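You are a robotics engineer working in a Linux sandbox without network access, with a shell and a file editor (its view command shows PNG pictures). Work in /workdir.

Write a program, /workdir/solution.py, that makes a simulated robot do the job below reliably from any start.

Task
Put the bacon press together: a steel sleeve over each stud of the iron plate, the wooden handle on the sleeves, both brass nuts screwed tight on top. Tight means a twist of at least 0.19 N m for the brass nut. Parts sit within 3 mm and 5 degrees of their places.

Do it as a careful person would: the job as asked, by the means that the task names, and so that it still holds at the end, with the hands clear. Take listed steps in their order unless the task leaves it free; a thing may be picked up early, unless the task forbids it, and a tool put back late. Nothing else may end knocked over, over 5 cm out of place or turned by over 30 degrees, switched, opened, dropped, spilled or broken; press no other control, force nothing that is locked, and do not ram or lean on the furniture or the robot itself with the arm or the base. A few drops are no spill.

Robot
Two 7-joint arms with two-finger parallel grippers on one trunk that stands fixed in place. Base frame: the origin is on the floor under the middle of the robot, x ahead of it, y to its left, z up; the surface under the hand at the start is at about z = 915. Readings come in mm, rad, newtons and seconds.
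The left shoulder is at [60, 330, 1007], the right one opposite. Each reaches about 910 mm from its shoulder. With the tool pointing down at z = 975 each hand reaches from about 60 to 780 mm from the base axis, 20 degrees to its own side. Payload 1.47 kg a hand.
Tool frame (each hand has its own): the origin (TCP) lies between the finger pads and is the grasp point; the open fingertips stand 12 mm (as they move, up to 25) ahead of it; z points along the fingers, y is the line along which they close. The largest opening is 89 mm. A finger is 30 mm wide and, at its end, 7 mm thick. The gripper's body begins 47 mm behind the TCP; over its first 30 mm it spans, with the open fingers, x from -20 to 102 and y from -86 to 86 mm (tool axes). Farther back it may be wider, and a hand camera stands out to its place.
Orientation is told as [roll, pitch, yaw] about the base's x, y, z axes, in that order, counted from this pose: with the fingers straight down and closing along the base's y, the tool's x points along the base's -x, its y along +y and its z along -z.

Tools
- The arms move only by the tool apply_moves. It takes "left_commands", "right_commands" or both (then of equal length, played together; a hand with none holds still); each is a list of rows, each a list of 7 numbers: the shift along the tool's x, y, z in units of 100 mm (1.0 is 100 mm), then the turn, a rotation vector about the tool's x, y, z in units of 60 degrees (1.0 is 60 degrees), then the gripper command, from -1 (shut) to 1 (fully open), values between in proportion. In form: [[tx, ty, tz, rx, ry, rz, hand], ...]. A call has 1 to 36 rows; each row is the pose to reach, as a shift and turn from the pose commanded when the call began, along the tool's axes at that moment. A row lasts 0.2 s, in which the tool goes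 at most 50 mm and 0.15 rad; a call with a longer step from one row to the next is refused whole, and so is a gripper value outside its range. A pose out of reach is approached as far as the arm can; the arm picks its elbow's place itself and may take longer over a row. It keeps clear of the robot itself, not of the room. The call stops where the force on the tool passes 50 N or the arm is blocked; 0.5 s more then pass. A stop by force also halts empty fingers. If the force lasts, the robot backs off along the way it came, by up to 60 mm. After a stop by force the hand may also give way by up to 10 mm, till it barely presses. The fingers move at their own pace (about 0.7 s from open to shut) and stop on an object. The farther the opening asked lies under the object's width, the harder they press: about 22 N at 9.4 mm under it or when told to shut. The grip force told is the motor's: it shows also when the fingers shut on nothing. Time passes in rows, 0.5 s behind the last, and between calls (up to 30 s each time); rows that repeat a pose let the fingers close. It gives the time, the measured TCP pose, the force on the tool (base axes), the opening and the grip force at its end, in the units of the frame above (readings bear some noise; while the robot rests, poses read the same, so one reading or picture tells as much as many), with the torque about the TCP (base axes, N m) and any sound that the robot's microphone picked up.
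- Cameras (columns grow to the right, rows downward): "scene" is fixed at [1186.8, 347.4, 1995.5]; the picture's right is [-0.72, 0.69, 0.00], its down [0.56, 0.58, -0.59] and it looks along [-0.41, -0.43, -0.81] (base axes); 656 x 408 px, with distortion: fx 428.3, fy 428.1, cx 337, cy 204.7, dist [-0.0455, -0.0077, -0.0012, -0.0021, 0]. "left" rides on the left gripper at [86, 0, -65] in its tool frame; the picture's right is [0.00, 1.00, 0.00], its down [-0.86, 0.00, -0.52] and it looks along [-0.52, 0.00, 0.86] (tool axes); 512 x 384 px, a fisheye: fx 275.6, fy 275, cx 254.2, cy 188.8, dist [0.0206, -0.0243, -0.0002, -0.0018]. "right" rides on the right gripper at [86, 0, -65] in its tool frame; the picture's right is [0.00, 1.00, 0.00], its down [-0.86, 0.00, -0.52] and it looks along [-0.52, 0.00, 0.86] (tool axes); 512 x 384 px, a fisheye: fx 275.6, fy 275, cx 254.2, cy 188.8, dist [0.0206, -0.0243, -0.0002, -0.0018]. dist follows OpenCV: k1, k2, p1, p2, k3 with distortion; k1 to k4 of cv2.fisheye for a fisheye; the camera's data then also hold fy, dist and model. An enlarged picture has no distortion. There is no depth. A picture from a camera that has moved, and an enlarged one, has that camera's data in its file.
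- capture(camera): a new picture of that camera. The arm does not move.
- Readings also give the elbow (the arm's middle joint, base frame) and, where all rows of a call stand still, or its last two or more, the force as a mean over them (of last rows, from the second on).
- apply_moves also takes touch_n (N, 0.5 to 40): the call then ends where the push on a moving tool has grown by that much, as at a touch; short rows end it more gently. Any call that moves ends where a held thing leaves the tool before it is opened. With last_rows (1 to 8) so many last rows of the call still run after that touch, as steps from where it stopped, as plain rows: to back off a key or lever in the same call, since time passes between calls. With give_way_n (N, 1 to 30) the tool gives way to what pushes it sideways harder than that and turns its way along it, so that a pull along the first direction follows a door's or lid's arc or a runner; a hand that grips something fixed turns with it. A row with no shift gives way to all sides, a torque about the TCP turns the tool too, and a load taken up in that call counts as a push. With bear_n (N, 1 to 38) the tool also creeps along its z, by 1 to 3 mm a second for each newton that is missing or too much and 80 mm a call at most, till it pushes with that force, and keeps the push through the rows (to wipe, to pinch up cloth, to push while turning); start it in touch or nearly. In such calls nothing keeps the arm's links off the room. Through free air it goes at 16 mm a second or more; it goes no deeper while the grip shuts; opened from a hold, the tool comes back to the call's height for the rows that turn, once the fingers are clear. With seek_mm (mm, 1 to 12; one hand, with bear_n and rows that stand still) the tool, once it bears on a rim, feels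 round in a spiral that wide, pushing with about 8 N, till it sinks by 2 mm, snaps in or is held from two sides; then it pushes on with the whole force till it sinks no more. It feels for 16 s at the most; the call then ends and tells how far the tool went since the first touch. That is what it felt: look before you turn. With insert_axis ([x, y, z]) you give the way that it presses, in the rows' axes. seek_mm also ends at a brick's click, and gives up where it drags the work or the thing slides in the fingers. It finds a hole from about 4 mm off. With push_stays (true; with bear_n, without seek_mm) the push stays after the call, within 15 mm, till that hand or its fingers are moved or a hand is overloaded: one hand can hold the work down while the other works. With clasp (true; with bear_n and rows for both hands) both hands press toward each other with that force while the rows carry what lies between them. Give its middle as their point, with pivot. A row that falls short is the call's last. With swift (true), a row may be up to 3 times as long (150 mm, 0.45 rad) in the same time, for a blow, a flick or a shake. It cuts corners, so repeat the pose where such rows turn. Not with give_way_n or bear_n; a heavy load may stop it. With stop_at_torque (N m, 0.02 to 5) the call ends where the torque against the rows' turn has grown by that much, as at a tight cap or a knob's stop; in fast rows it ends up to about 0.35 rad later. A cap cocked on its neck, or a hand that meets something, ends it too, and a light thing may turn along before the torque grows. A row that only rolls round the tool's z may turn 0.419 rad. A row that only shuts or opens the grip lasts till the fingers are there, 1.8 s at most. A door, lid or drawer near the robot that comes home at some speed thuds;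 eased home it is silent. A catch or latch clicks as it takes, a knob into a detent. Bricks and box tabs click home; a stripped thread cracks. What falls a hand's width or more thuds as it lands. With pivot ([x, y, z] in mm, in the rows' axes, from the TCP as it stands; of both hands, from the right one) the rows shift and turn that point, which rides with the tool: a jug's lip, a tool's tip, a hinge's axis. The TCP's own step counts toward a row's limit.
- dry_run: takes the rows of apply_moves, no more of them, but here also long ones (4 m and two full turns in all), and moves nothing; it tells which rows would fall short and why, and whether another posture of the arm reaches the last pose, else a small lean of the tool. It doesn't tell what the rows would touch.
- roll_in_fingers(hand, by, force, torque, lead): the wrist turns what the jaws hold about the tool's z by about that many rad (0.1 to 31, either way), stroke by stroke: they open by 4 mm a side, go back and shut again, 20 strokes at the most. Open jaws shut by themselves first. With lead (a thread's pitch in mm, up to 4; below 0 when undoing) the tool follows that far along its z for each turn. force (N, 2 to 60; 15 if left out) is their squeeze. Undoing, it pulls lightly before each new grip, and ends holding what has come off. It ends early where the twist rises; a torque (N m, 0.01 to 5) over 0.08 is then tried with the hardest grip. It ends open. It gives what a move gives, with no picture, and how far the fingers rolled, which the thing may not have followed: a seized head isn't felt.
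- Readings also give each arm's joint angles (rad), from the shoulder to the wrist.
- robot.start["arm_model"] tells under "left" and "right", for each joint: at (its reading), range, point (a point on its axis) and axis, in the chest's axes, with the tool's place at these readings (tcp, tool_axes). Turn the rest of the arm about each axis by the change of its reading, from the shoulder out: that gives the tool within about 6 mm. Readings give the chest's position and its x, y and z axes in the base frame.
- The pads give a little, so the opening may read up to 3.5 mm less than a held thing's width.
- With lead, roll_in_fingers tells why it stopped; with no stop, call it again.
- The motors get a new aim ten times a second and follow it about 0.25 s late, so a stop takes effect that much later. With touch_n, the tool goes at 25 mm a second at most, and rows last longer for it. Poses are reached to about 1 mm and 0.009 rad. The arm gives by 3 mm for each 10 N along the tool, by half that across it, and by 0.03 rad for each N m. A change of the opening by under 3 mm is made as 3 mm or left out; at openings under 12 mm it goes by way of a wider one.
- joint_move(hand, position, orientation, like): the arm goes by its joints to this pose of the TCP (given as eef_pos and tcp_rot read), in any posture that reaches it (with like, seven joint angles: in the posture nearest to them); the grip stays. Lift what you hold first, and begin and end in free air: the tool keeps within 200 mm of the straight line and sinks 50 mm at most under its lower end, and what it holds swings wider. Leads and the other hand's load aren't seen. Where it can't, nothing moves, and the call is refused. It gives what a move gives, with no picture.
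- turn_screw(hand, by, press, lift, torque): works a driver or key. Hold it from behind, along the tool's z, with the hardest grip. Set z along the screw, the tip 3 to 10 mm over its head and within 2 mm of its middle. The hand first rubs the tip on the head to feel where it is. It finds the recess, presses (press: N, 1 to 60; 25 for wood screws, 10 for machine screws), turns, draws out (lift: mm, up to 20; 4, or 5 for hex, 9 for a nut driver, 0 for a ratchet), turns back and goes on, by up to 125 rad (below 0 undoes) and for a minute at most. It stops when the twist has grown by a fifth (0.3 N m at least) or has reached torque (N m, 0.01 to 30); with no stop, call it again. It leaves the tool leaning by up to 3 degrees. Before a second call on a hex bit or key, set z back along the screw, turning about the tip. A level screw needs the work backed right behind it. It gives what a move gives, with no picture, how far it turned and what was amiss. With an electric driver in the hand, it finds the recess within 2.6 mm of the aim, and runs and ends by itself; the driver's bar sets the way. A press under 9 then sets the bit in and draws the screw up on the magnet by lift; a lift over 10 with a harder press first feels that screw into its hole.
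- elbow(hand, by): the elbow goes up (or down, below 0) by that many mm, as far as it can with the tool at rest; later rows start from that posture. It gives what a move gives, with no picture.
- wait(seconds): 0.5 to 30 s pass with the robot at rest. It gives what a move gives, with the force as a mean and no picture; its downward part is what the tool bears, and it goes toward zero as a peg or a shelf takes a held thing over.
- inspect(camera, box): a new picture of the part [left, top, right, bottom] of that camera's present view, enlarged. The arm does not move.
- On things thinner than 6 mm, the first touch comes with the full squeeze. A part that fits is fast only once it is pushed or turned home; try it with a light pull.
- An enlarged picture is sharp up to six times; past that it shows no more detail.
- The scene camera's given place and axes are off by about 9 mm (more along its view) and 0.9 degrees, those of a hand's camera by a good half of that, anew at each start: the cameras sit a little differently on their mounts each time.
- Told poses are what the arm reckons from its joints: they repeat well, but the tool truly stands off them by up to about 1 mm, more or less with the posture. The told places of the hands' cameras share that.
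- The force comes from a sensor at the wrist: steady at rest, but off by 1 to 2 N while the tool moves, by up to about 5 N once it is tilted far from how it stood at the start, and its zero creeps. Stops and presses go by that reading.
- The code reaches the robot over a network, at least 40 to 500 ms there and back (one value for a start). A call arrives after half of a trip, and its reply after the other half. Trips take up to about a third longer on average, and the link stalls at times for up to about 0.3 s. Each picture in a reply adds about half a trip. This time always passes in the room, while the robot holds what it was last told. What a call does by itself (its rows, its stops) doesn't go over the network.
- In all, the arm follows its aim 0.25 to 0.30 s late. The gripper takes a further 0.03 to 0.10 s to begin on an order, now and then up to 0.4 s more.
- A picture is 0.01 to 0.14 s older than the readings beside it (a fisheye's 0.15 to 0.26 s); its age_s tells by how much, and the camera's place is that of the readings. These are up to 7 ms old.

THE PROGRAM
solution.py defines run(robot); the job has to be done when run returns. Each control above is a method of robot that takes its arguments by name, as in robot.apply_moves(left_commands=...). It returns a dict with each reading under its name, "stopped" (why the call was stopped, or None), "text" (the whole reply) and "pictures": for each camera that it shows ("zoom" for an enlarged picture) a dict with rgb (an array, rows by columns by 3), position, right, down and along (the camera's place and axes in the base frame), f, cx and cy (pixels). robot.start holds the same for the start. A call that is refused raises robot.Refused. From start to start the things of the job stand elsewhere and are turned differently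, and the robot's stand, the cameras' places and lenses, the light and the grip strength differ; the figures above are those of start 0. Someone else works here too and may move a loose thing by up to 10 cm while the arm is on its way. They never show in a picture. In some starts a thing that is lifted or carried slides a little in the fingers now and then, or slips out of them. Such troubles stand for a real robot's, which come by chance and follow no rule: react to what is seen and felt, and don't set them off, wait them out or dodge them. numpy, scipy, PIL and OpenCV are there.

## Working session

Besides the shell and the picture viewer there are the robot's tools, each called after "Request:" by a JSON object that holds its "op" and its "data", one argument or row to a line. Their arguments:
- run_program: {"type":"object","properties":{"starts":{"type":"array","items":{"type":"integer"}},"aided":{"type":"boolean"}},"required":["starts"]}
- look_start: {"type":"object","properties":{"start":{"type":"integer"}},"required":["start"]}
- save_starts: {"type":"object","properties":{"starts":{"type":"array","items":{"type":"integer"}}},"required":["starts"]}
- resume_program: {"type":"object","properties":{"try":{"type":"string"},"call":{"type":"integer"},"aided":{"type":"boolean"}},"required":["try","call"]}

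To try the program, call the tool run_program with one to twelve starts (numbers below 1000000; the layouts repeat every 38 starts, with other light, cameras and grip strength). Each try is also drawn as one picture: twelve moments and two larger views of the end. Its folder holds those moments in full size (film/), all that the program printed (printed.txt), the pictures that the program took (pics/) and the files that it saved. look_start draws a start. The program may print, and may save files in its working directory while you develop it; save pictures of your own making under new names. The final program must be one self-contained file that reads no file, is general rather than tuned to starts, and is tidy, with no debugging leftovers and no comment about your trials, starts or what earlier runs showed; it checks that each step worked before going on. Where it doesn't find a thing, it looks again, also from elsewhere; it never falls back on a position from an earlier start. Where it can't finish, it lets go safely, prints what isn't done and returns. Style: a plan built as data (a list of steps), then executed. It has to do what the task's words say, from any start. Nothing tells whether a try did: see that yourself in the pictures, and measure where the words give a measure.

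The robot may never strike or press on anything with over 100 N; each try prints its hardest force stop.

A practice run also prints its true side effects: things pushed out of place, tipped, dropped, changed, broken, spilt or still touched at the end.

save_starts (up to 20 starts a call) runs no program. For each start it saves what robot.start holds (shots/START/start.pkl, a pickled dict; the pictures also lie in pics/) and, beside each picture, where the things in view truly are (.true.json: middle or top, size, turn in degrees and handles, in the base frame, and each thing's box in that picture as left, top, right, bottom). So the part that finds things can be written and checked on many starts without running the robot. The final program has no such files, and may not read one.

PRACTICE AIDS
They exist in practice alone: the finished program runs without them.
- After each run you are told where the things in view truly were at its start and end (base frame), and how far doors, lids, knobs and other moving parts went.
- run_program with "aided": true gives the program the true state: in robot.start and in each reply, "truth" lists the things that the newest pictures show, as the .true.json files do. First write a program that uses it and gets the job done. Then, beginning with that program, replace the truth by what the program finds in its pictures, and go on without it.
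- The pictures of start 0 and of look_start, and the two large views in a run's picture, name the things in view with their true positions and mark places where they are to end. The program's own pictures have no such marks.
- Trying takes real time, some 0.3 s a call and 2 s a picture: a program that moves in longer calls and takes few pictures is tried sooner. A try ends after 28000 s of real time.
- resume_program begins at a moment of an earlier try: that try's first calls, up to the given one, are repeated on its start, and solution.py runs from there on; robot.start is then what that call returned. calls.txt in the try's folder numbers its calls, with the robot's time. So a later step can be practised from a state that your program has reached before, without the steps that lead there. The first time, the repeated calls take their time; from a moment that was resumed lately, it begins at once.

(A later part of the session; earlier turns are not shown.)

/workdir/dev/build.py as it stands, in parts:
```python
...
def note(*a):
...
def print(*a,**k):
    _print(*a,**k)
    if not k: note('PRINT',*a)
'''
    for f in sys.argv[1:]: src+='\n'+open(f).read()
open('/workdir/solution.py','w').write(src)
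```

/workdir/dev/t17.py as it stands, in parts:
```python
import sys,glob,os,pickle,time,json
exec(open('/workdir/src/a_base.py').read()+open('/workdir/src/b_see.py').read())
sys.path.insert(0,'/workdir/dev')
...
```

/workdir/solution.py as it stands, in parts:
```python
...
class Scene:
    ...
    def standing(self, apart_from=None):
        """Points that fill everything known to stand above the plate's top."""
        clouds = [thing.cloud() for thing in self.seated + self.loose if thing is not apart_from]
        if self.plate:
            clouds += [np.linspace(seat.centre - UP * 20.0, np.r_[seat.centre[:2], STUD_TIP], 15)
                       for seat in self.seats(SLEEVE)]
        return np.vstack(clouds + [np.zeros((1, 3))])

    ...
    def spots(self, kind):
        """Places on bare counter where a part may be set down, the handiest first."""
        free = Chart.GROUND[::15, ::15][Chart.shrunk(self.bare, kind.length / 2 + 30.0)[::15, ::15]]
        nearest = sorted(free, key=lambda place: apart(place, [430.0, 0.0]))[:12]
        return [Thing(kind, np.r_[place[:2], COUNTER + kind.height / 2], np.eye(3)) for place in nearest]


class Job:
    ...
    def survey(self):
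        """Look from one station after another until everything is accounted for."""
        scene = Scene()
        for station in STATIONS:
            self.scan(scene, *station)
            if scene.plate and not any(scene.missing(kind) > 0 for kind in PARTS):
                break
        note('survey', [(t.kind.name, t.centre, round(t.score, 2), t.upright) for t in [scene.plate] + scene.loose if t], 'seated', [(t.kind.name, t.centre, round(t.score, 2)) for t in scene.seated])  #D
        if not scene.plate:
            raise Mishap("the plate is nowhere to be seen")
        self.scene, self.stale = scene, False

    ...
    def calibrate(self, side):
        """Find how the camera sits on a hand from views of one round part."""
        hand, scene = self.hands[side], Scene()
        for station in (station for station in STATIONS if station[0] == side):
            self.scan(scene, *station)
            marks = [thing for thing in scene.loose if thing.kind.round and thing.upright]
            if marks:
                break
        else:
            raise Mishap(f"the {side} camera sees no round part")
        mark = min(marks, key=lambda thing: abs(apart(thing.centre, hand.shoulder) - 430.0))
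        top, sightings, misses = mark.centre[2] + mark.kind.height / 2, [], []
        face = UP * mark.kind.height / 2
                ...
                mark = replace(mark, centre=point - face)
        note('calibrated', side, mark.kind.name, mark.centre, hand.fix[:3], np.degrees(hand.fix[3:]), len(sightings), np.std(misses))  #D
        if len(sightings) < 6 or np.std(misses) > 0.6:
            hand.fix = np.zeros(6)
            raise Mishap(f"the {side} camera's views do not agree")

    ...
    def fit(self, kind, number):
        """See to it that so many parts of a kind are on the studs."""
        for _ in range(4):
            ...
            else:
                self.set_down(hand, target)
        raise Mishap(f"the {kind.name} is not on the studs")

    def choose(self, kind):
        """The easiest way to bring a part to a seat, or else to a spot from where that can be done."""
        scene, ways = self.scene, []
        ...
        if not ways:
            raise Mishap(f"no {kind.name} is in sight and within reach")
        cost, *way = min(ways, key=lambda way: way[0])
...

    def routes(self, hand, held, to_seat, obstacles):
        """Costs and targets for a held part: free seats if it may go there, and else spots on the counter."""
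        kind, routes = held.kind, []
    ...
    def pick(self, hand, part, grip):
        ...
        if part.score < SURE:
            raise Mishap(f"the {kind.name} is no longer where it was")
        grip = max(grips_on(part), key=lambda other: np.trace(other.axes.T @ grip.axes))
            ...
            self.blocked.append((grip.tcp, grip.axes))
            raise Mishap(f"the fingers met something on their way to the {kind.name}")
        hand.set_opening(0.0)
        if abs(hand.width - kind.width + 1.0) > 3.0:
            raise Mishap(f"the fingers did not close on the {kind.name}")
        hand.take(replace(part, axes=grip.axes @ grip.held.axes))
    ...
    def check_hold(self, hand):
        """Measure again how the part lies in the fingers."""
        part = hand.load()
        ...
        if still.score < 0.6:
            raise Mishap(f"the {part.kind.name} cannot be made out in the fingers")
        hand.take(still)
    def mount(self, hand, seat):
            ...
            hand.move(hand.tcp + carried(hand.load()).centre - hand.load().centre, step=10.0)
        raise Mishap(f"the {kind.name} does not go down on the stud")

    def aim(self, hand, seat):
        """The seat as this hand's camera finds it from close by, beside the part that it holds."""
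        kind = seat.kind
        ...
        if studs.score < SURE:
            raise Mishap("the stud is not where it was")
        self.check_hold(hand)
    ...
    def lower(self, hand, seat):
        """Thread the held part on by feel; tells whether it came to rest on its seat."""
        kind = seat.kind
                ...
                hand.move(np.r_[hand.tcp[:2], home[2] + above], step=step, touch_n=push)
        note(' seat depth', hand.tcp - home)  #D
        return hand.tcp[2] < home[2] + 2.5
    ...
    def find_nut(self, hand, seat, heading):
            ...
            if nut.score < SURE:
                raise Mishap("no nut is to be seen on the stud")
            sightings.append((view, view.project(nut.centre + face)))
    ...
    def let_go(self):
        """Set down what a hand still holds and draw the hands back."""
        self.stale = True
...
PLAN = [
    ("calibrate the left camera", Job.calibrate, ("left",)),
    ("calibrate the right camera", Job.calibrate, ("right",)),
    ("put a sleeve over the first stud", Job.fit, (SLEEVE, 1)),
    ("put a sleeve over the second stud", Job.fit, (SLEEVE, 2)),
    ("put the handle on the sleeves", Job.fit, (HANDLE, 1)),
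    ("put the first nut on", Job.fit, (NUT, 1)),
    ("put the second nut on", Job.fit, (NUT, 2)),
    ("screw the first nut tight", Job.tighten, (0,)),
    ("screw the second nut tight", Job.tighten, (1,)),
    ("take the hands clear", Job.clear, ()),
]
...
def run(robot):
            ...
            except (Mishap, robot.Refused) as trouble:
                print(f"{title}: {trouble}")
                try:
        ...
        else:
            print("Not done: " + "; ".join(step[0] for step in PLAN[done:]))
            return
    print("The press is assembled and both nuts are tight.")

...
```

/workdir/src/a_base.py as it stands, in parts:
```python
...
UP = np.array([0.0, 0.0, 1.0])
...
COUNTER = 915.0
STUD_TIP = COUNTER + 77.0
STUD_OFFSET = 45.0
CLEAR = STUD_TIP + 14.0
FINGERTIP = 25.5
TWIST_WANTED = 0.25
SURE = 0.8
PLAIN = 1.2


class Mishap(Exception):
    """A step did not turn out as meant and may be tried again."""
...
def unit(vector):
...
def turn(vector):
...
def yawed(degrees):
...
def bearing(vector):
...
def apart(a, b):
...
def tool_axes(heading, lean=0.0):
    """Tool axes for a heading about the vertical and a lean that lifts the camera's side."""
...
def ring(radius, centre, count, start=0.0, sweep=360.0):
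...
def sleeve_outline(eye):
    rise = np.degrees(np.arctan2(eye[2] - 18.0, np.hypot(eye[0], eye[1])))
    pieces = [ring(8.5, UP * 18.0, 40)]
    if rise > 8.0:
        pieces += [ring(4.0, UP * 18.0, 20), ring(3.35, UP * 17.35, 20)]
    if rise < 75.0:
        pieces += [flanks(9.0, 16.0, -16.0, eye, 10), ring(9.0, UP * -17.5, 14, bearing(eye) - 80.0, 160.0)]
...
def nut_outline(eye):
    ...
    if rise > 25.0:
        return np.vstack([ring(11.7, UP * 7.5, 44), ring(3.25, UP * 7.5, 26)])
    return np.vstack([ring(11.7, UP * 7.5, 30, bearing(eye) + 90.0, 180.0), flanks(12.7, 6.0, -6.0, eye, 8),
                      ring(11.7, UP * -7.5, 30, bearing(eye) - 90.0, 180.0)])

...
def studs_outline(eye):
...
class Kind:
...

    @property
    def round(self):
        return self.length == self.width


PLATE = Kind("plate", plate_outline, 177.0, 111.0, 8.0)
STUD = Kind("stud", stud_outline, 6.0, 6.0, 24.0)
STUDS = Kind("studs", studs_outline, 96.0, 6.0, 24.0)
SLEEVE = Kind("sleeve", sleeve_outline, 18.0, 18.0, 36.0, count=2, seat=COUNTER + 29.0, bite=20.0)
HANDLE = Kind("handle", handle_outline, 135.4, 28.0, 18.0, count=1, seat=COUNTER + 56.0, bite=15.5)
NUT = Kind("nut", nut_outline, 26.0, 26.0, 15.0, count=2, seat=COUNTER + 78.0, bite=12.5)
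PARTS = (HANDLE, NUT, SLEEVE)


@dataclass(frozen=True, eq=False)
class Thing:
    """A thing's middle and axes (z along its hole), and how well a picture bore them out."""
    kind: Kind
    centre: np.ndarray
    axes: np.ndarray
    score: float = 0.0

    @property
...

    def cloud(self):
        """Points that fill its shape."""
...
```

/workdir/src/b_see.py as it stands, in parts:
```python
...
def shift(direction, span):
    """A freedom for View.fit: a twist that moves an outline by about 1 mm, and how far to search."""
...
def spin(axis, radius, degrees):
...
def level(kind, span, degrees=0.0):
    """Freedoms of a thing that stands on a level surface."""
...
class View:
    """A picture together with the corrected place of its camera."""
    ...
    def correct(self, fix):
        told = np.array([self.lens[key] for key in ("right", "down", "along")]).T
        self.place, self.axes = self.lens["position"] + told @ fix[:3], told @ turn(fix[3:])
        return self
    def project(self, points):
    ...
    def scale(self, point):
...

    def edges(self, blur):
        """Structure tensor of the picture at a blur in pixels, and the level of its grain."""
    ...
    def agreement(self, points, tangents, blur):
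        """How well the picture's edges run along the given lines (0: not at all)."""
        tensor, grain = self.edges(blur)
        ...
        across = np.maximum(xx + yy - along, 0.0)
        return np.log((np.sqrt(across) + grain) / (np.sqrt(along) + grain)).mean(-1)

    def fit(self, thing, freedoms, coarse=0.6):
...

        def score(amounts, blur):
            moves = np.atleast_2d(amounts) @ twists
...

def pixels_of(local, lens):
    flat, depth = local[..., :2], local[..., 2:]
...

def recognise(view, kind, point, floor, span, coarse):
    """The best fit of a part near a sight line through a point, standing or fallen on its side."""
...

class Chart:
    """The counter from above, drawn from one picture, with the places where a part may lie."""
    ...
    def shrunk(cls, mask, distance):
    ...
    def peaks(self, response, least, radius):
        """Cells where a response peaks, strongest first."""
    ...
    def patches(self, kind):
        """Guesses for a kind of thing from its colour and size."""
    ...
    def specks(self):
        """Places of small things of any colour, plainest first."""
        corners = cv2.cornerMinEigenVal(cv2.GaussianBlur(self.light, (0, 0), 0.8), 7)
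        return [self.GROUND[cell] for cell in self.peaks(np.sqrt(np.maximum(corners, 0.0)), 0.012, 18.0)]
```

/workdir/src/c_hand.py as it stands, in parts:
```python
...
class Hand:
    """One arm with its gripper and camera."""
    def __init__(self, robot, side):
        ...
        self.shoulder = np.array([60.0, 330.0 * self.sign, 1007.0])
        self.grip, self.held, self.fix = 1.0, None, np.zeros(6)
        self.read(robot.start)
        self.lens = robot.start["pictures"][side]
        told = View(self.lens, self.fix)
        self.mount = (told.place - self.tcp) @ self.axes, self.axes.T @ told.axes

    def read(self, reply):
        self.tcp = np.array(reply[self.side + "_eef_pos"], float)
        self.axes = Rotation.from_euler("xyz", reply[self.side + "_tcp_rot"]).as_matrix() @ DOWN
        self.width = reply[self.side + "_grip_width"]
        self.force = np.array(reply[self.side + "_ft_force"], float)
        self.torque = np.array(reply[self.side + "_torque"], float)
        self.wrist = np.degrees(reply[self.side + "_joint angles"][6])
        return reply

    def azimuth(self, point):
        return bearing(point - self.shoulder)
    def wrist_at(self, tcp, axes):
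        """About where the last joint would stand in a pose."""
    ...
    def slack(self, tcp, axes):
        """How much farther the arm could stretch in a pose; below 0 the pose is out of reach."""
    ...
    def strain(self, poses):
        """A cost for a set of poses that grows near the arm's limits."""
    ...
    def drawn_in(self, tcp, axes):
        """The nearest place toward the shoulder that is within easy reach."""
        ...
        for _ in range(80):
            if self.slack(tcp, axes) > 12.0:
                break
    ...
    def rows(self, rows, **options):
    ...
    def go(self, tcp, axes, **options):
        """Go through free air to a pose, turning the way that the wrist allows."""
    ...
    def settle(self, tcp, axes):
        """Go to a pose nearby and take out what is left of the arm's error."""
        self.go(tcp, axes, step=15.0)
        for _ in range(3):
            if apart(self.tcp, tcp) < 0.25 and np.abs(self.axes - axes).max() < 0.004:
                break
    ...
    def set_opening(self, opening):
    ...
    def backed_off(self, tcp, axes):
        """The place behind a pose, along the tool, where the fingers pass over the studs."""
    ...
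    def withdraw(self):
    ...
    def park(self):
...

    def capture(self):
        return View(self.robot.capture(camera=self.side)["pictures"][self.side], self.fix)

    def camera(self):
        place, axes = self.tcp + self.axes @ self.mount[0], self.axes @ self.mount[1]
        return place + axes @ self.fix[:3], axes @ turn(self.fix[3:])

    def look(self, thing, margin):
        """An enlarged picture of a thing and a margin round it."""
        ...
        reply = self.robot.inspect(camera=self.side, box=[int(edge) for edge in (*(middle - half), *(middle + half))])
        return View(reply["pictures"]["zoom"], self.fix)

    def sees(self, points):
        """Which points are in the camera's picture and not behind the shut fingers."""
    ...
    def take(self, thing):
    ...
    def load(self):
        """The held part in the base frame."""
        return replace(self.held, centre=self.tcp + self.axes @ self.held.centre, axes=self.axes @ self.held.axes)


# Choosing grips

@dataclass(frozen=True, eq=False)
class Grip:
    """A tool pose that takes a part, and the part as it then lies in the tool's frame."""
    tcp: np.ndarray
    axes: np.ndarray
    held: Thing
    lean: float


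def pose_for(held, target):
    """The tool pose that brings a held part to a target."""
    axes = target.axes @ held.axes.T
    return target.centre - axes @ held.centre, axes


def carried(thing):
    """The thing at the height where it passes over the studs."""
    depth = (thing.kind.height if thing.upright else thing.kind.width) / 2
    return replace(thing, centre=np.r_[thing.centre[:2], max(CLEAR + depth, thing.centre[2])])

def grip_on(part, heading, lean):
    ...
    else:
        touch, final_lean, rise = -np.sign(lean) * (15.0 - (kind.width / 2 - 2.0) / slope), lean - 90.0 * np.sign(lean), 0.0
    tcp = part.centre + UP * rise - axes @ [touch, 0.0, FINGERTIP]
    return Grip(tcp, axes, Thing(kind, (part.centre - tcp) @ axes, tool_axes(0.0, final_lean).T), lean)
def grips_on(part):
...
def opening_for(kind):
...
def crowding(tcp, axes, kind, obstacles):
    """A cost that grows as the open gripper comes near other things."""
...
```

```bash
cd /workdir && mkdir -p dev/old && cp src/*.py dev/old/ && python - <<'E'
import re
a=open('src/a_base.py').read()
a=a.replace('''CLEAR = STUD_TIP + 14.0
FINGERTIP = 25.5
TWIST_WANTED = 0.25
SURE = 0.8
PLAIN = 1.2
''','''HANDLE_TOP = COUNTER + 65.0
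CLEAR = STUD_TIP + 14.0
FINGERTIP = 25.5
THREAD_PITCH = 1.0
TWIST_WANTED = 0.3
FAINT, SURE, PLAIN = 0.6, 0.8, 1.2
ALL_ROUND = 0.4
''')
a=a.replace('''    pieces = [ring(8.5, UP * 18.0, 40)]
    if rise > 8.0:
        pieces += [ring(4.0, UP * 18.0, 20), ring(3.35, UP * 17.35, 20)]
''','''    count = 20 if rise > 25.0 else 8
    pieces = [ring(8.62, UP * 18.0, 2 * count)]
    if rise > 12.0:
        pieces += [ring(4.12, UP * 18.0, count), ring(3.33, UP * 17.35, count)]
''')
a=a.replace('''np.vstack([ring(11.7, UP * 7.5, 44), ring(3.25, UP * 7.5, 26)])''','''np.vstack([ring(11.93, UP * 7.5, 44), ring(3.39, UP * 7.5, 26)])''')
a=a.replace('''ring(11.7, UP * 7.5, 30, bearing''','''ring(11.93, UP * 7.5, 20, bearing''').replace('''ring(11.7, UP * -7.5, 30,''','''ring(11.93, UP * -7.5, 20,''')
a=re.sub(r'def studs_outline.*?\n\n\n','',a,flags=re.S)
a=a.replace('STUDS = Kind("studs", studs_outline, 96.0, 6.0, 24.0)\n','')
a=a.replace('''    """A thing's middle and axes (z along its hole), and how well a picture bore them out."""
    kind: Kind
    centre: np.ndarray
    axes: np.ndarray
    score: float = 0.0
''','''    """A thing's middle and axes (z along its hole), and how well a picture bore out its outline.

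    The score is the mean over the whole outline, the support the mean over its weaker half.
    """
    kind: Kind
    centre: np.ndarray
    axes: np.ndarray
    score: float = 0.0
    support: float = 0.0
''')
a=a.replace('''    def cloud(self):''','''    @property
    def depth(self):
        """How far its underside lies below its middle."""
        return (self.kind.height if self.upright else self.kind.width) / 2

    @property
    def credible(self):
        """Any corner looks like half of a fallen part, so that one has to show all round."""
        return self.score > SURE and (self.upright or self.support > ALL_ROUND)

    def at(self, height):
        return replace(self, centre=np.r_[self.centre[:2], height])

    def cloud(self):''')
open('src/a_base.py','w').write(a)

b=open('src/b_see.py').read()
b=b.replace('''    def edges(self, blur):''','''    def nearer(self, thing, rise):
        """The freedom along the line of sight, by so much height either way."""
        way = (self.place - thing.centre) / max(thing.kind.length, thing.kind.height)
        return shift(way, rise / abs(way[2]))

    def slid_to(self, thing, height):
        """The thing, moved along the line of sight until its middle is at a height."""
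        sight = thing.centre + UP * thing.depth / 2 - self.place
        return replace(thing, centre=thing.centre + sight * (height - thing.centre[2]) / sight[2])

    def hides(self, points, point):
        """Whether any of some points lies on the line of sight through a point."""
        offsets, sight = points - self.place, unit(point - self.place)
        return (np.linalg.norm(offsets - np.outer(offsets @ sight, sight), axis=1) < 7.0).any()

    def edges(self, blur):''')
b=b.replace('''"""How well the picture's edges run along the given lines (0: not at all)."""''','''"""How well the picture's edges run along a line at each of its points (0: not at all)."""''')
b=b.replace('''(np.sqrt(along) + grain)).mean(-1)''','''(np.sqrt(along) + grain))''')
b=b[:b.index("        def score(amounts, blur):")]+'''        def scores(amounts, blur):
            moves = np.atleast_2d(amounts) @ twists
            back = turn(-moves[:, 3:])
            return self.agreement(thing.centre + moves[:, None, :3] + points @ back, tangents @ back, blur)

        def cost(amounts, blur):
            return np.maximum(np.abs(amounts) - spans - step, 0.0).sum() - scores(amounts, blur).mean()

        step = max(coarse, 1.0 / scale)
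        blurs = sorted({round(max(scale * mm, 1.0), 1) for mm in (0.7 * coarse, 0.3 * coarse, 0.1)}, reverse=True)
        grid = np.meshgrid(*[step * np.arange(-(span // step), span // step + 1) for span in spans])
        grid = np.stack(grid, -1).reshape(-1, len(spans))
        batches = np.array_split(grid, len(grid) // 1000 + 1)
        best = grid[np.argmax(np.concatenate([scores(batch, blurs[0]).mean(1) for batch in batches]))]
        for blur in blurs:
            simplex = best + np.vstack([0 * best, np.eye(len(best)) * blur / scale])
            options = dict(initial_simplex=simplex, xatol=0.03, fatol=2e-3)
            best = minimize(cost, best, args=(blur,), method="Nelder-Mead", options=options).x
        move, ranked = best @ twists, np.sort(scores(best, blurs[-1])[0])
        return Thing(thing.kind, thing.centre + move[:3], turn(move[3:]) @ thing.axes,
                     ranked.mean(), ranked[:len(ranked) // 2].mean())

    def recognise(self, guess, floors, span, coarse):
        """The best fit of a part near the line of sight to a guess, on a floor between two heights."""
        def fit_as(axes, freedoms, coarse):
            thing = replace(guess, axes=axes)
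            thing = self.slid_to(thing, np.mean(floors) + thing.depth)
            depth = [self.nearer(thing, np.ptp(floors) / 2)] if np.ptp(floors) else []
            return self.fit(thing, level(guess.kind, span, 7.0) + freedoms + depth, coarse)

        fits = [fit_as(guess.axes, [], coarse)]
        if guess.kind.round and fits[0].support < SURE:
            for yaw in bearing(self.place - guess.centre) + np.arange(-82.5, 90.0, 15.0):
                fits.append(fit_as(yawed(yaw) @ turn([0.0, np.pi / 2, 0.0]), [spin(UP, 15.0, 4.0)], 1.5 * coarse))
        return max(fits, key=lambda thing: thing.support + 0.3 * thing.score)


'''+b[b.index("def pixels_of"):b.index("def recognise")]+b[b.index("class Chart"):]
b=b.replace('''        """Places of small things of any colour, plainest first."""''','''        """Guesses for a sleeve, which has no colour of its own: small things, plainest first."""''')
b=b.replace('''        return [self.GROUND[cell] for cell in self.peaks(np.sqrt(np.maximum(corners, 0.0)), 0.012, 18.0)]''','''        cells = self.peaks(np.sqrt(np.maximum(corners, 0.0)), 0.012, 18.0)
        return [Thing(SLEEVE, self.GROUND[cell], np.eye(3)) for cell in cells]''')
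open('src/b_see.py','w').write(b)

c=open('src/c_hand.py').read()
c=c.replace('''        self.grip, self.held, self.fix = 1.0, None, np.zeros(6)
        self.read(robot.start)
        self.lens = robot.start["pictures"][side]
        told = View(self.lens, self.fix)
        self.mount = (told.place - self.tcp) @ self.axes, self.axes.T @ told.axes
''','''        self.grip, self.held, self.fix, self.bias = 1.0, None, np.zeros(6), np.zeros(3)
        self.read(robot.start)
        self.lens = robot.start["pictures"][side]
        told = View(self.lens, self.fix)
        self.mount, self.mount_axes = (told.place - self.tcp) @ self.axes, self.axes.T @ told.axes
''')
c=c.replace('''np.array(reply[self.side + "_eef_pos"], float)''','''reply[self.side + "_eef_pos"] + self.bias''')
c=c.replace('''        self.force = np.array(reply[self.side + "_ft_force"], float)
        self.torque = np.array(reply[self.side + "_torque"], float)
''','''        self.force = np.array(reply[self.side + "_ft_force"], float)  #D
        self.torque = np.array(reply[self.side + "_torque"], float)  #D
''')
c=c.replace('''    def azimuth(self, point):''','''    def align(self, stands):
        """Split the camera's told offsets from the TCP into its place on the hand and a bias of the readings."""
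        factors = np.vstack([np.c_[axes, np.eye(3)[:, :2]] for axes, _ in stands])
        solved = np.linalg.lstsq(factors, np.concatenate([offset for _, offset in stands]), rcond=None)[0]
        self.mount, self.bias = solved[:3], np.r_[solved[3:], 0.0]

    def azimuth(self, point):''')
c=c.replace("if self.slack(tcp, axes) > 12.0:","if self.slack(tcp, axes) > 6.0:")
c=c.replace('''        for _ in range(3):
            if apart(self.tcp, tcp) < 0.25 and np.abs(self.axes - axes).max() < 0.004:''','''        for _ in range(3):
            if apart(self.tcp, tcp) < 0.45 and np.abs(self.axes - axes).max() < 0.006:''')
c=c.replace('''    def capture(self):
        return View(self.robot.capture(camera=self.side)["pictures"][self.side], self.fix)

    def camera(self):
        place, axes = self.tcp + self.axes @ self.mount[0], self.axes @ self.mount[1]
''','''    def view_of(self, picture):
        """The view in a picture of this hand's camera, which also tells best where the hand has come to rest."""
        told = View(picture, np.zeros(6))
        self.axes = told.axes @ self.mount_axes.T
        self.tcp = told.place - self.axes @ self.mount
        return told.correct(self.fix)

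    def capture(self):
        return self.view_of(self.robot.capture(camera=self.side)["pictures"][self.side])

    def camera(self):
        place, axes = self.tcp + self.axes @ self.mount, self.axes @ self.mount_axes
''')
c=c.replace('''return View(reply["pictures"]["zoom"], self.fix)''','''return self.view_of(reply["pictures"]["zoom"])''')
c=c.replace('''    depth = (thing.kind.height if thing.upright else thing.kind.width) / 2
    return replace(thing, centre=np.r_[thing.centre[:2], max(CLEAR + depth, thing.centre[2])])''','''    return thing.at(max(CLEAR + thing.depth, thing.centre[2]))''')
c=c.replace('''        touch, final_lean, rise = -np.sign(lean) * (15.0 - (kind.width / 2 - 2.0) / slope), lean - 90.0 * np.sign(lean), 0.0
''','''        touch, final_lean = np.sign(lean) * ((kind.width / 2 - 2.0) / slope - 15.0), lean - 90.0 * np.sign(lean)
        rise = 0.0
''')
open('src/c_hand.py','w').write(c)
E
cat > src/d_job.py <<'E'


# The job

STATIONS = [("left", [390.0, 190.0, 1190.0], 0.0), ("right", [390.0, -190.0, 1190.0], 0.0),
            ("left", [570.0, 170.0, 1170.0], 5.0), ("right", [570.0, -170.0, 1170.0], -5.0),
            ("left", [520.0, 0.0, 1150.0], 90.0), ("right", [520.0, 0.0, 1150.0], -90.0),
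            ("left", [520.0, 360.0, 1170.0], 30.0), ("right", [520.0, -360.0, 1170.0], -30.0)]
CALIBRATION_VIEWS = [(50.0, 0.0, [40.0, 0.0, 190.0]), (50.0, 0.0, [0.0, 0.0, 110.0]),
                     (110.0, 0.0, [10.0, 45.0, 110.0]), (110.0, 0.0, [10.0, -45.0, 110.0]),
                     (180.0, 0.0, [0.0, 0.0, 110.0]), (180.0, 25.0, [0.0, 0.0, 120.0]),
                     (180.0, 0.0, [60.0, 0.0, 110.0]), (240.0, 0.0, [0.0, 0.0, 110.0])]
ROLLS = (12.0, 12.0, 24.0, -3.0, 12.0)
CARRY_STEP = 18.0


class Scene:
    """What is known of the counter: the plate, which of its seats are filled, the loose parts and the bare places."""

    def __init__(self, filled=()):
        self.plate, self.filled, self.loose = None, set(filled), []
        self.bare = np.zeros(Chart.GROUND.shape[:2], bool)

    def mounted(self, kind):
        return sum(other is kind for other, _ in self.filled)

    def missing(self, kind):
        return kind.count > self.mounted(kind) + sum(thing.kind is kind for thing in self.loose)

    def seats(self, kind):
        offsets = [] if not self.plate else [STUD_OFFSET, -STUD_OFFSET] if kind.round else [0.0]
        return [Thing(kind, self.plate.centre + offset * self.plate.axes[:, 0], self.plate.axes).at(kind.seat)
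                for offset in offsets]

    def free_seats(self, kind):
        return [seat for index, seat in enumerate(self.seats(kind)) if (kind, index) not in self.filled]

    def known(self, kind):
        return ([seat for index, seat in enumerate(self.seats(kind)) if (kind, index) in self.filled]
                + [thing for thing in self.loose if thing.kind is kind])

    def fill(self, part):
        """Count a part as mounted if it is at a seat."""
        for index, seat in enumerate(self.seats(part.kind)):
            if part.upright and apart(part.centre, seat.centre) < 14.0 and abs(part.centre[2] - seat.centre[2]) < 12.0:
                self.filled.add((part.kind, index))
                return True
        return False

    def over_plate(self, point):
        return self.plate and (np.abs((point - self.plate.centre) @ self.plate.axes)[:2] < [86.0, 54.0]).all()

    def floor(self, point):
        return COUNTER + PLATE.height if self.over_plate(point) else COUNTER

    def rested(self, view, part):
        """A part whose height was judged by its size, set on the surface that is near its underside."""
        for floor in (self.floor(part.centre), HANDLE_TOP):
            if abs(part.centre[2] - part.depth - floor) < 0.03 * (view.place[2] - floor):
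                return view.slid_to(part, floor + part.depth)
        return part

    def standing(self, apart_from=None):
        """Points that fill everything known to stand above the plate's top."""
        clouds = [thing.cloud() for kind in PARTS for thing in self.known(kind) if thing is not apart_from]
        studs = [np.linspace(seat.at(COUNTER).centre, seat.at(STUD_TIP).centre, 16) for seat in self.seats(SLEEVE)]
        return np.vstack(clouds + studs + [np.zeros((1, 3))])

    def obstacles(self, part):
        return np.vstack([self.standing(part)] + ([] if self.over_plate(part.centre) else [self.plate.cloud()]))

    def spots(self, kind):
        """Places on bare counter where a part may be set down, the handiest first."""
        free = Chart.GROUND[::15, ::15][Chart.shrunk(self.bare, kind.length / 2 + 30.0)[::15, ::15]]
        nearest = sorted(free, key=lambda place: apart(place, [430.0, 0.0]))[:12]
        return [Thing(kind, place, np.eye(3)).at(COUNTER + kind.height / 2) for place in nearest]


class Job:
    def __init__(self, robot):
        self.robot = robot
        self.hands = {side: Hand(robot, side) for side in ("left", "right")}
        self.scene, self.stale = Scene(), True
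        self.refuge, self.blocked = None, []

    def use(self, hand):
        for other in self.hands.values():
            if other is not hand:
                other.park()
        hand.withdraw()
        return hand

    # Looking round

    def survey(self):
        """Look from one station after another until everything is accounted for."""
        scene = Scene(self.scene.filled)
        for station in STATIONS:
            self.scan(scene, *station)
            if scene.plate and not any(scene.missing(kind) for kind in PARTS):
                break
        note('survey', [(t.kind.name, t.centre, round(t.score, 2), t.upright) for t in [scene.plate] + scene.loose if t], 'filled', [(k.name, i) for k, i in scene.filled])  #D
        if not scene.plate:
            raise Mishap("the plate is nowhere to be seen")
        self.scene, self.stale = scene, False

    def scan(self, scene, side, tcp, heading):
        hand = self.use(self.hands[side])
        hand.go(np.array(tcp), tool_axes(heading), opening=0.0)
        view = hand.capture()
        chart = Chart(view, hand.sees(Chart.GROUND))
        scene.bare |= chart.bare
        scene.plate = scene.plate or self.find_plate(view, chart)
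        for kind in PARTS:
            if scene.missing(kind) and (scene.plate or not scene.filled):
                self.find_parts(scene, hand, view, chart, kind)

    def find_plate(self, view, chart):
        """The plate, with its ends named as before."""
        way = self.scene.plate.axes[:, 0] if self.scene.plate else np.array([0.0, 1.0, 0.0])
        for guess in chart.patches(PLATE):
            plate = view.fit(guess.at(COUNTER + PLATE.height / 2), level(PLATE, 16.0, 6.0), 2.0)
            note('  plate', plate.centre, plate.score, plate.support)  #D
            if plate.score > 1.4:
                return plate if plate.axes[:, 0] @ way > 0.0 else replace(plate, axes=yawed(180.0) @ plate.axes)
        return None

    def find_parts(self, scene, hand, view, chart, kind):
        """Look closely at each place where a picture hints at a part, and at the seats of the part last handled."""
        if kind is SLEEVE:
            specks = [speck for speck in chart.specks() if not view.hides(scene.standing(), speck.centre)][:14]
            guesses = [view.recognise(speck, [scene.floor(speck.centre)], 18.0, 1.5) for speck in specks]
            note('  specks', [(g.centre[:2].round(), round(g.score, 2), round(g.support, 2), g.upright) for g in guesses if g.score > 0.5])  #D
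            guesses = sorted((guess for guess in guesses if guess.score > 0.55), key=lambda guess: -guess.support)[:6]
            guesses = [replace(guess, axes=np.eye(3)) for guess in guesses]
        else:
            guesses = chart.patches(kind)
        if self.refuge and self.refuge.kind is kind:
            guesses += [seat for seat in scene.free_seats(kind) if hand.sees(seat.cloud()).all()]
        floors = [COUNTER - 18.0, kind.seat - kind.height / 2 + 10.0]
        for guess in guesses:
            if scene.missing(kind) and not any(view.hides(thing.cloud(), guess.centre) for thing in scene.known(kind)):
                close = hand.look(guess, 25.0)
                found = close.recognise(guess, floors, 15.0, 0.9 if kind.round else 1.8)
                note('  found', kind.name, found.centre, round(found.score, 2), round(found.support, 2), found.upright, truth(found))  #D
                if found.credible and not scene.fill(found):
                    found = scene.rested(close, found)
                    if all(apart(found.centre, other.centre) > 17.0 for other in scene.known(kind)):
                        scene.loose.append(found)

    def calibrate(self, side):
        """Find how the camera sits on a hand from views of one round part."""
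        hand, scene = self.hands[side], Scene()
        for station in (station for station in STATIONS if station[0] == side):
            self.scan(scene, *station)
            marks = [thing for thing in scene.loose if thing.kind.round and thing.upright]
            if marks:
                break
        else:
            raise Mishap(f"the {side} camera sees no round part")
        mark = min(marks, key=lambda thing: abs(apart(thing.centre, hand.shoulder) - 430.0))
        face = UP * mark.kind.height / 2
        mark, top = mark.at(COUNTER + face[2]), COUNTER + mark.kind.height
        sightings, stands, misses = [], [], []
        for heading, lean, offset in CALIBRATION_VIEWS:
            axes = tool_axes(hand.azimuth(mark.centre) + hand.sign * heading, lean)
            hand.go(hand.drawn_in(mark.centre + face - axes @ offset, axes), axes)
            span, reading = 20.0 if len(sightings) < 2 else 10.0, hand.tcp - hand.bias
            view = hand.look(mark, span + 4.0)
            stands.append((hand.axes, view.lens["position"] - reading))
            found = view.fit(mark, level(mark.kind, span) + [view.nearer(mark, span)], 0.7)
            if found.score > SURE:
                sightings.append((view, view.project(found.centre + face)))
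                hand.fix, point, misses = bundle(sightings, np.r_[mark.centre[:2], top])
                mark = replace(mark, centre=point - face)
        hand.align(stands)
        note('calibrated', side, mark.kind.name, mark.centre, hand.fix[:3], np.degrees(hand.fix[3:]), len(sightings), np.std(misses), 'mount', hand.mount, 'bias', hand.bias)  #D
        if len(sightings) < 6 or np.std(misses) > 0.6:
            hand.fix = np.zeros(6)
            raise Mishap(f"the {side} camera's views do not agree")

    # Fetching and fitting a part

    def fit(self, kind, number):
        """See to it that so many parts of a kind are on the studs."""
        for _ in range(4):
            if self.stale:
                self.survey()
            if self.scene.mounted(kind) >= number:
                return
            self.stale = True
            hand, part, grip, target = self.choose(kind)
            to_seat = target.centre[2] == kind.seat
            self.refuge = replace(part, axes=grip.axes @ grip.held.axes) if to_seat else target
            self.pick(hand, part, grip)
            if to_seat:
                self.mount(hand, target)
                self.scene.loose.remove(part)
                self.stale = False
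            else:
                self.set_down(hand, target)
        raise Mishap(f"the {kind.name} is not on the studs")

    def choose(self, kind):
        """The easiest way to bring a part to a seat, or else to a spot from where that can be done."""
        ways = [way for part in self.scene.loose if part.kind is kind
                for hand in self.hands.values() for way in self.ways(hand, part)]
        if not ways:
            raise Mishap(f"no {kind.name} is in sight and within reach")
        cost, *way = min(ways, key=lambda way: way[0])
        note('choose', kind.name, 'cost', round(cost, 1), way[0].side, way[1].centre, 'hd', round(bearing(way[2].axes[:, 1]) - 90), 'lean', way[2].lean, '->', way[3].centre, round(bearing(way[3].axes[:, 0])))  #D
        return way

    def ways(self, hand, part):
        """Each grip and target that a hand can manage with a part, after its cost."""
        obstacles, routes = self.scene.obstacles(part), {}
        for grip in grips_on(part):
            lifted = grip.tcp + carried(part).centre - part.centre
            poses = [(tcp, grip.axes) for tcp in (grip.tcp, hand.backed_off(grip.tcp, grip.axes), lifted)]
            cost = hand.strain(poses) + abs(grip.lean) / 12.0
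            if cost == np.inf:
                continue
            cost += crowding(grip.tcp, grip.axes, part.kind, obstacles)
            cost += 6.0 * sum(apart(grip.tcp, tcp) < 25.0 and abs(grip.axes[:, 1] @ axes[:, 1]) > 0.85
                              for tcp, axes in self.blocked)
            if grip.lean not in routes:
                routes[grip.lean] = self.routes(hand, grip.held, part.upright, obstacles)
            for extra, target in routes[grip.lean]:
                swing = hand.wrist_at(*pose_for(grip.held, target)) - hand.wrist_at(grip.tcp, grip.axes)
                extra += abs(swing) / 150.0 + apart(part.centre, target.centre) / 400.0
                yield cost + extra, hand, part, grip, target

    def routes(self, hand, held, to_seat, obstacles):
        """Costs and targets for a held part: free seats if it may go there, and else spots on the counter."""
        kind, routes = held.kind, []
        for seat in self.scene.free_seats(kind) if to_seat else []:
            for yaw in np.arange(0.0, 360.0, 20.0 if kind.round else 180.0):
                target = replace(seat, axes=yawed(yaw) @ seat.axes)
                routes.append((hand.strain([pose_for(held, t) for t in (target, carried(target))]), target))
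        if all(cost == np.inf for cost, _ in routes):
            for spot in self.scene.spots(kind):
                for yaw in np.arange(0.0, 360.0, 30.0):
                    target = replace(spot, axes=yawed(yaw))
                    cost = hand.strain([pose_for(held, t) for t in (target, carried(target))])
                    if cost < np.inf:
                        cost += crowding(*pose_for(held, target), kind, obstacles)
                        routes.append((10.0 + cost + apart(spot.centre, [430.0, 0.0]) / 50.0, target))
        return sorted((route for route in routes if route[0] < np.inf), key=lambda route: route[0])[:24]

    def pick(self, hand, part, grip):
        """Look at a part from close by, take it and lift it."""
        kind = part.kind
        self.use(hand).go(hand.backed_off(grip.tcp, grip.axes), grip.axes, opening=opening_for(kind))
        view, turning = hand.look(part, 16.0), [] if part.upright else [spin(UP, 15.0, 10.0)]
        part = view.fit(part, level(kind, 12.0, 5.0) + turning + [view.nearer(part, 10.0)], 0.7 if kind.round else 1.4)
        note(' hover', part.centre, part.score, part.support, truth(part))  #D
        if not part.credible:
            raise Mishap(f"the {kind.name} is no longer where it was")
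        part = self.scene.rested(view, part)
        grip = max(grips_on(part), key=lambda other: np.trace(other.axes.T @ grip.axes))
        touched = hand.move(grip.tcp - grip.axes[:, 2] * (kind.bite + 8.0), grip.axes, step=20.0, rest=0)
        touched = touched or hand.move(grip.tcp, grip.axes, step=2.5, touch_n=4.0)
        if touched and np.linalg.norm(hand.tcp - grip.tcp) > 3.0:
            self.blocked.append((grip.tcp, grip.axes))
            raise Mishap(f"the fingers met something on their way to the {kind.name}")
        hand.set_opening(0.0)
        if abs(hand.width - kind.width + 1.0) > 3.0:
            raise Mishap(f"the fingers did not close on the {kind.name}")
        gripped = replace(part, axes=grip.axes @ grip.held.axes)
        if part.upright:
            seen = hand.look(gripped, 8.0).fit(gripped, level(kind, 4.0, 2.0), 0.4)
            note(' gripped', (seen.centre - part.centre) @ hand.axes, seen.score, seen.support, 'in hand', (seen.centre - hand.tcp) @ hand.axes)  #D
            gripped = seen if seen.score > SURE else gripped
        hand.take(gripped)
        hand.go(hand.tcp + carried(part).centre - part.centre, hand.axes, step=CARRY_STEP)

    def check_hold(self, hand):
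        """Measure again how the part lies in the fingers."""
        view = hand.look(hand.load(), 12.0)
        part, across = hand.load(), hand.axes[:, 1]
        seen = view.fit(part, level(part.kind, 1.0, 0.5), 0.3)
        note(' hold', (seen.centre - part.centre) @ hand.axes, seen.score, part.score)  #D
        if np.linalg.norm(seen.centre - part.centre) > 0.5 or seen.score < 0.75 * part.score:
            size = max(part.kind.length, part.kind.height)
            freedoms = [shift(np.cross(across, unit(view.place - part.centre)), 12.0), shift(across, 0.0),
                        view.nearer(part, 10.0), spin(across, size / 3.0, 25.0)]
            slid = view.fit(view.fit(part, freedoms, 0.7), [(twist, 0.6) for twist, _ in freedoms], 0.3)
            note(' slid', (slid.centre - part.centre) @ hand.axes, np.degrees(Rotation.from_matrix(part.axes.T @ slid.axes).as_rotvec()), slid.score, truth(slid))  #D
            seen = max(seen, slid, key=lambda thing: thing.score)
        if seen.score < FAINT:
            raise Mishap(f"the {part.kind.name} cannot be made out in the fingers")
        hand.take(seen)

    def mount(self, hand, seat):
        """Put the held part over the stud or studs, lower it to its seat and see that it stays there."""
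        kind = seat.kind
        for _ in range(3):
            seat = self.aim(hand, seat)
            if self.lower(hand, seat):
                break
            hand.raise_load()
        else:
            raise Mishap(f"the {kind.name} does not go down on the stud")
        hand.release()
        seen = hand.look(seat, 10.0).fit(seat, level(kind, 3.0, 2.0), 0.5 if kind.round else 1.0)
        note(' confirm', seen.centre - seat.centre, seen.score, seen.support, truth(seen))  #D
        if seen.score < FAINT or not self.scene.fill(seen):
            raise Mishap(f"the {kind.name} is not to be seen at its seat")

    def aim(self, hand, seat):
        """The seat as this hand's camera finds it from close by, beside the part that it holds."""
        kind = seat.kind
        tcp, axes = pose_for(hand.held, carried(seat))
        across = axes[:, 1]
        back = unit(np.cross(across, UP))
        asides = [tcp + 22.0 * back] if kind.round else [tcp + 42.0 * back + s * 40.0 * across for s in (1, -1)]
        aside = max(asides, key=lambda place: hand.slack(place, axes))
        hand.go(hand.drawn_in(aside, axes), axes, step=CARRY_STEP)
        tips = []
        for offset in [0.0] if kind.round else [STUD_OFFSET, -STUD_OFFSET]:
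            guess = Thing(STUD, seat.centre + offset * seat.axes[:, 0], np.eye(3)).at(STUD_TIP)
            stud = hand.look(guess, 10.0).fit(guess, level(STUD, 11.0), 0.45)
            note(' stud', stud.centre - guess.centre, stud.score, stud.support)  #D
            if stud.score < SURE:
                raise Mishap("the stud is not where it was")
            tips.append(stud.centre)
        note(' spacing', apart(tips[0], tips[-1]))  #D
        self.check_hold(hand)
        axes = seat.axes if kind.round else yawed(bearing(tips[0] - tips[1]))
        return Thing(kind, np.mean(tips, axis=0), axes).at(kind.seat)

    def lower(self, hand, seat):
        """Thread the held part on by feel; tells whether it came to rest on its seat."""
        kind = seat.kind
        home, axes = pose_for(hand.held, seat)
        rim = home + UP * (STUD_TIP - kind.seat + kind.height / 2)
        hand.settle(rim + UP * 4.0, axes)
        note(' over', hand.tcp - rim)  #D
        if hand.move(rim - UP * 4.5, axes, step=0.8, touch_n=4.0) and hand.tcp[2] > rim[2] - 3.0:
            note(' TOUCHED', hand.tcp - rim)  #D
            down = [float(value) for value in -hand.axes[2]]
            hand.rows([np.zeros(6)] * 3, bear_n=6.0, seek_mm=2.5, insert_axis=down)
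            note(' SOUGHT', hand.tcp - rim)  #D
            if hand.tcp[2] > rim[2] - 3.0:
                return False
        for above, step, push in ((5.0, 4.0, 9.0), (-3.0, 0.8, 5.0)):
            if hand.tcp[2] > home[2] + above + 0.5:
                hand.move(np.r_[hand.tcp[:2], home[2] + above], step=step, touch_n=push)
        note(' seat depth', hand.tcp - home)  #D
        return hand.tcp[2] < home[2] + 2.5

    def set_down(self, hand, target):
        """Stand the held part on what is beneath a target."""
        hand.go(*pose_for(hand.held, carried(target)), step=CARRY_STEP)
        tcp, axes = pose_for(hand.held, target)
        if not hand.move(tcp + UP * 14.0, axes, step=5.0, touch_n=5.0):
            hand.move(tcp - UP * 6.0, axes, step=1.0, touch_n=3.5)
        note(' set down', hand.tcp - tcp)  #D
        hand.release()

    # Screwing a nut tight

    def tighten(self, index):
        """Run a nut down until the wrist feels the twist, and see that it then sits on the handle."""
        if self.stale:
            self.survey()
        self.stale = True
        seat = self.scene.seats(NUT)[index]
        hand = self.use(min(self.hands.values(), key=lambda hand: apart(hand.shoulder, seat.centre)))
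        axes = tool_axes(hand.azimuth(seat.centre) + hand.sign * 166.0)
        nut = self.find_nut(hand, seat, axes)
        tcp = nut.at(HANDLE_TOP + 5.0 + FINGERTIP).centre
        hand.go(hand.backed_off(tcp, axes), axes)
        if hand.move(tcp, axes, step=3.0, touch_n=4.0):
            raise Mishap("the fingers met something on their way to the nut")
        tight = any(hand.roll(tcp, angle) for angle in ROLLS)
        hand.set_opening(opening_for(NUT))
        hand.withdraw()
        if not tight:
            raise Mishap("the nut does not come tight")
        if self.find_nut(hand, nut, axes).centre[2] - NUT.height / 2 > HANDLE_TOP + 3.0:
            raise Mishap("the nut is stuck above the handle")
        self.stale = False

    def find_nut(self, hand, guess, axes):
        """Measure a nut on its stud from nearly straight above."""
        above = guess.at(NUT.seat).centre - axes @ [60.0, 0.0, 56.0]
        hand.go(hand.drawn_in(above, axes), axes, opening=opening_for(NUT))
        view = hand.look(guess, 16.0)
        nut = view.fit(guess, level(NUT, 13.0) + [view.nearer(guess, 9.0)], 0.6)
        note(' nut', nut.centre, nut.score, nut.support, truth(nut))  #D
        if nut.score < SURE:
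            raise Mishap("no nut is to be seen on the stud")
        return nut

    # Ending

    def let_go(self):
        """Set down what a hand still holds and draw the hands back."""
        self.stale = True
        for hand in self.hands.values():
            if hand.held:
                hand.raise_load()
                self.set_down(hand, self.refuge)
            hand.set_opening(max(hand.width, opening_for(HANDLE)))
            hand.withdraw()

    def clear(self):
        for hand in self.hands.values():
            hand.park()

    def attempt(self, title, action, *arguments):
        """Try a step, and try it again after each mishap; tells whether it is done."""
        note('==', title)  #D
        for _ in range(TRIES):
            try:
                action(self, *arguments)
                return True
            except (Mishap, self.robot.Refused) as trouble:
                print(f"{title}: {trouble}")
            try:
                self.let_go()
            except (Mishap, self.robot.Refused) as trouble:
                print(f"letting go: {trouble}")
        return False


def bundle(sightings, guess):
    """A camera's offset on its mount, the place of a point of known height that it saw, and each view's miss."""
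    def misses(values):
        point = guess + values[6:]
        return np.ravel([(view.correct(values[:6]).project(point) - pixel) / view.scale(point)
                         for view, pixel in sightings])

    def residuals(values):
        return np.r_[misses(values) / 0.2, values / [4.0, 4.0, 8.0, 0.007, 0.007, 0.007, 30.0, 30.0, 0.5]]

    values = least_squares(residuals, np.zeros(9), x_scale=[1, 1, 1, 0.01, 0.01, 0.01, 1, 1, 1]).x
    return values[:6], guess + values[6:], misses(values)


TRIES = 6
PLAN = [
    ("calibrate the left camera", Job.calibrate, "left"),
    ("calibrate the right camera", Job.calibrate, "right"),
    ("find the plate and the parts", Job.survey),
    ("put a sleeve over the first stud", Job.fit, SLEEVE, 1),
    ("put a sleeve over the second stud", Job.fit, SLEEVE, 2),
    ("put the handle on the sleeves", Job.fit, HANDLE, 1),
    ("put the first nut on", Job.fit, NUT, 1),
    ("put the second nut on", Job.fit, NUT, 2),
    ("screw the first nut tight", Job.tighten, 0),
    ("screw the second nut tight", Job.tighten, 1),
]


def run(robot):
    job, undone = Job(robot), list(PLAN)
    while undone and job.attempt(*undone[0]):
        undone.pop(0)
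    job.attempt("take the hands clear", Job.clear)
    if undone:
        print("Not done: " + "; ".join(step[0] for step in undone))
    else:
        print("The press is assembled and both nuts are tight.")
E
python - <<'E'
c=open('/workdir/src/c_hand.py').read()
c=c.replace('''        return replace(self.held, centre=self.tcp + self.axes @ self.held.centre, axes=self.axes @ self.held.axes)
''','''        return replace(self.held, centre=self.tcp + self.axes @ self.held.centre, axes=self.axes @ self.held.axes)

    def raise_load(self):
        self.move(self.tcp + carried(self.load()).centre - self.load().centre, step=10.0)

    def release(self):
        kind, self.held = self.held.kind, None
        self.set_opening(opening_for(kind))
        self.withdraw()

    def roll(self, tcp, angle):
        """Roll a nut in the fingers by so many rad; tells whether the twist wanted was reached."""
        self.settle(tcp, tool_axes(bearing(self.axes[:, 1]) - 90.0))
        twist = dict(torque=TWIST_WANTED) if angle > 0.0 else dict(force=60.0)
        lead = float(np.copysign(THREAD_PITCH, angle))
        reply = self.read(self.robot.roll_in_fingers(hand=self.side, by=angle, lead=lead, **twist))
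        note(' roll', angle, self.tcp - tcp, reply[self.side + '_tcp_rot'], reply.get('fingers rolled'), reply.get('strokes'), reply['stopped'])  #D
        return angle > 0.0 and "torque asked" in (reply["stopped"] or "")
''')
open('/workdir/src/c_hand.py','w').write(c)
b=open('/workdir/dev/build.py').read()
b=b.replace("""    if not k: note('PRINT',*a)
""","""    if not k: note('PRINT',*a)
_TRUTH=[]
def truth(thing):
    T=[t for t in _TRUTH if thing.kind.name in t['name']]
    if not T: return ''
    t=min(T,key=lambda t:np.linalg.norm(np.array(t['centre'])-thing.centre))
    return 'TRUE',thing.centre-t['centre'],t['tilt'],t['yaw']
import pickle as _pickle, sys as _sys
_REC=[None]; _COUNT=[0]
class _Spy:
    def __init__(s,r): s._r=r; s.start=r.start; s.Refused=r.Refused
    def __getattr__(s,n):
        def call(**k):
            r=getattr(s._r,n)(**k)
            if r.get('truth'): _TRUTH[:]=r['truth']
            if n in('capture','inspect'):
                for p in r['pictures'].values(): p['number']=_COUNT[0]
                _COUNT[0]+=1
            for l in r['text'].splitlines():
                if 'sound' in l or 'thud' in l or 'crack' in l or 'click' in l: note('HEARD',l[:200])
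            return r
        return call
_fit=View.fit
def _spyfit(s,thing,freedoms,coarse=0.6):
    out=_fit(s,thing,freedoms,coarse)
    if 'model' not in s.lens or thing.kind is PLATE:
        if _REC[0] is None: _REC[0]=open('fits.pkl','wb')
        _pickle.dump(dict(n=s.lens.get('number'),by=_sys._getframe(1).f_code.co_name,place=s.place,axes=s.axes,kind=thing.kind.name,guess=(thing.centre,thing.axes),out=(out.centre,out.axes,out.score,out.support),truth=list(_TRUTH)),_REC[0]); _REC[0].flush()
    return out
View.fit=_spyfit
_run=run
def run(robot):
    cv2.setNumThreads(1)
    _run(_Spy(robot))
    note('cpu',_time.process_time())
""")
open('/workdir/dev/build.py','w').write(b)
E
python dev/build.py && python -c "import solution" && awk 'length>120 && !/#D/' src/*.py; python -m pyflakes solution.py 2>/dev/null | head
```

```text
(no output)
```

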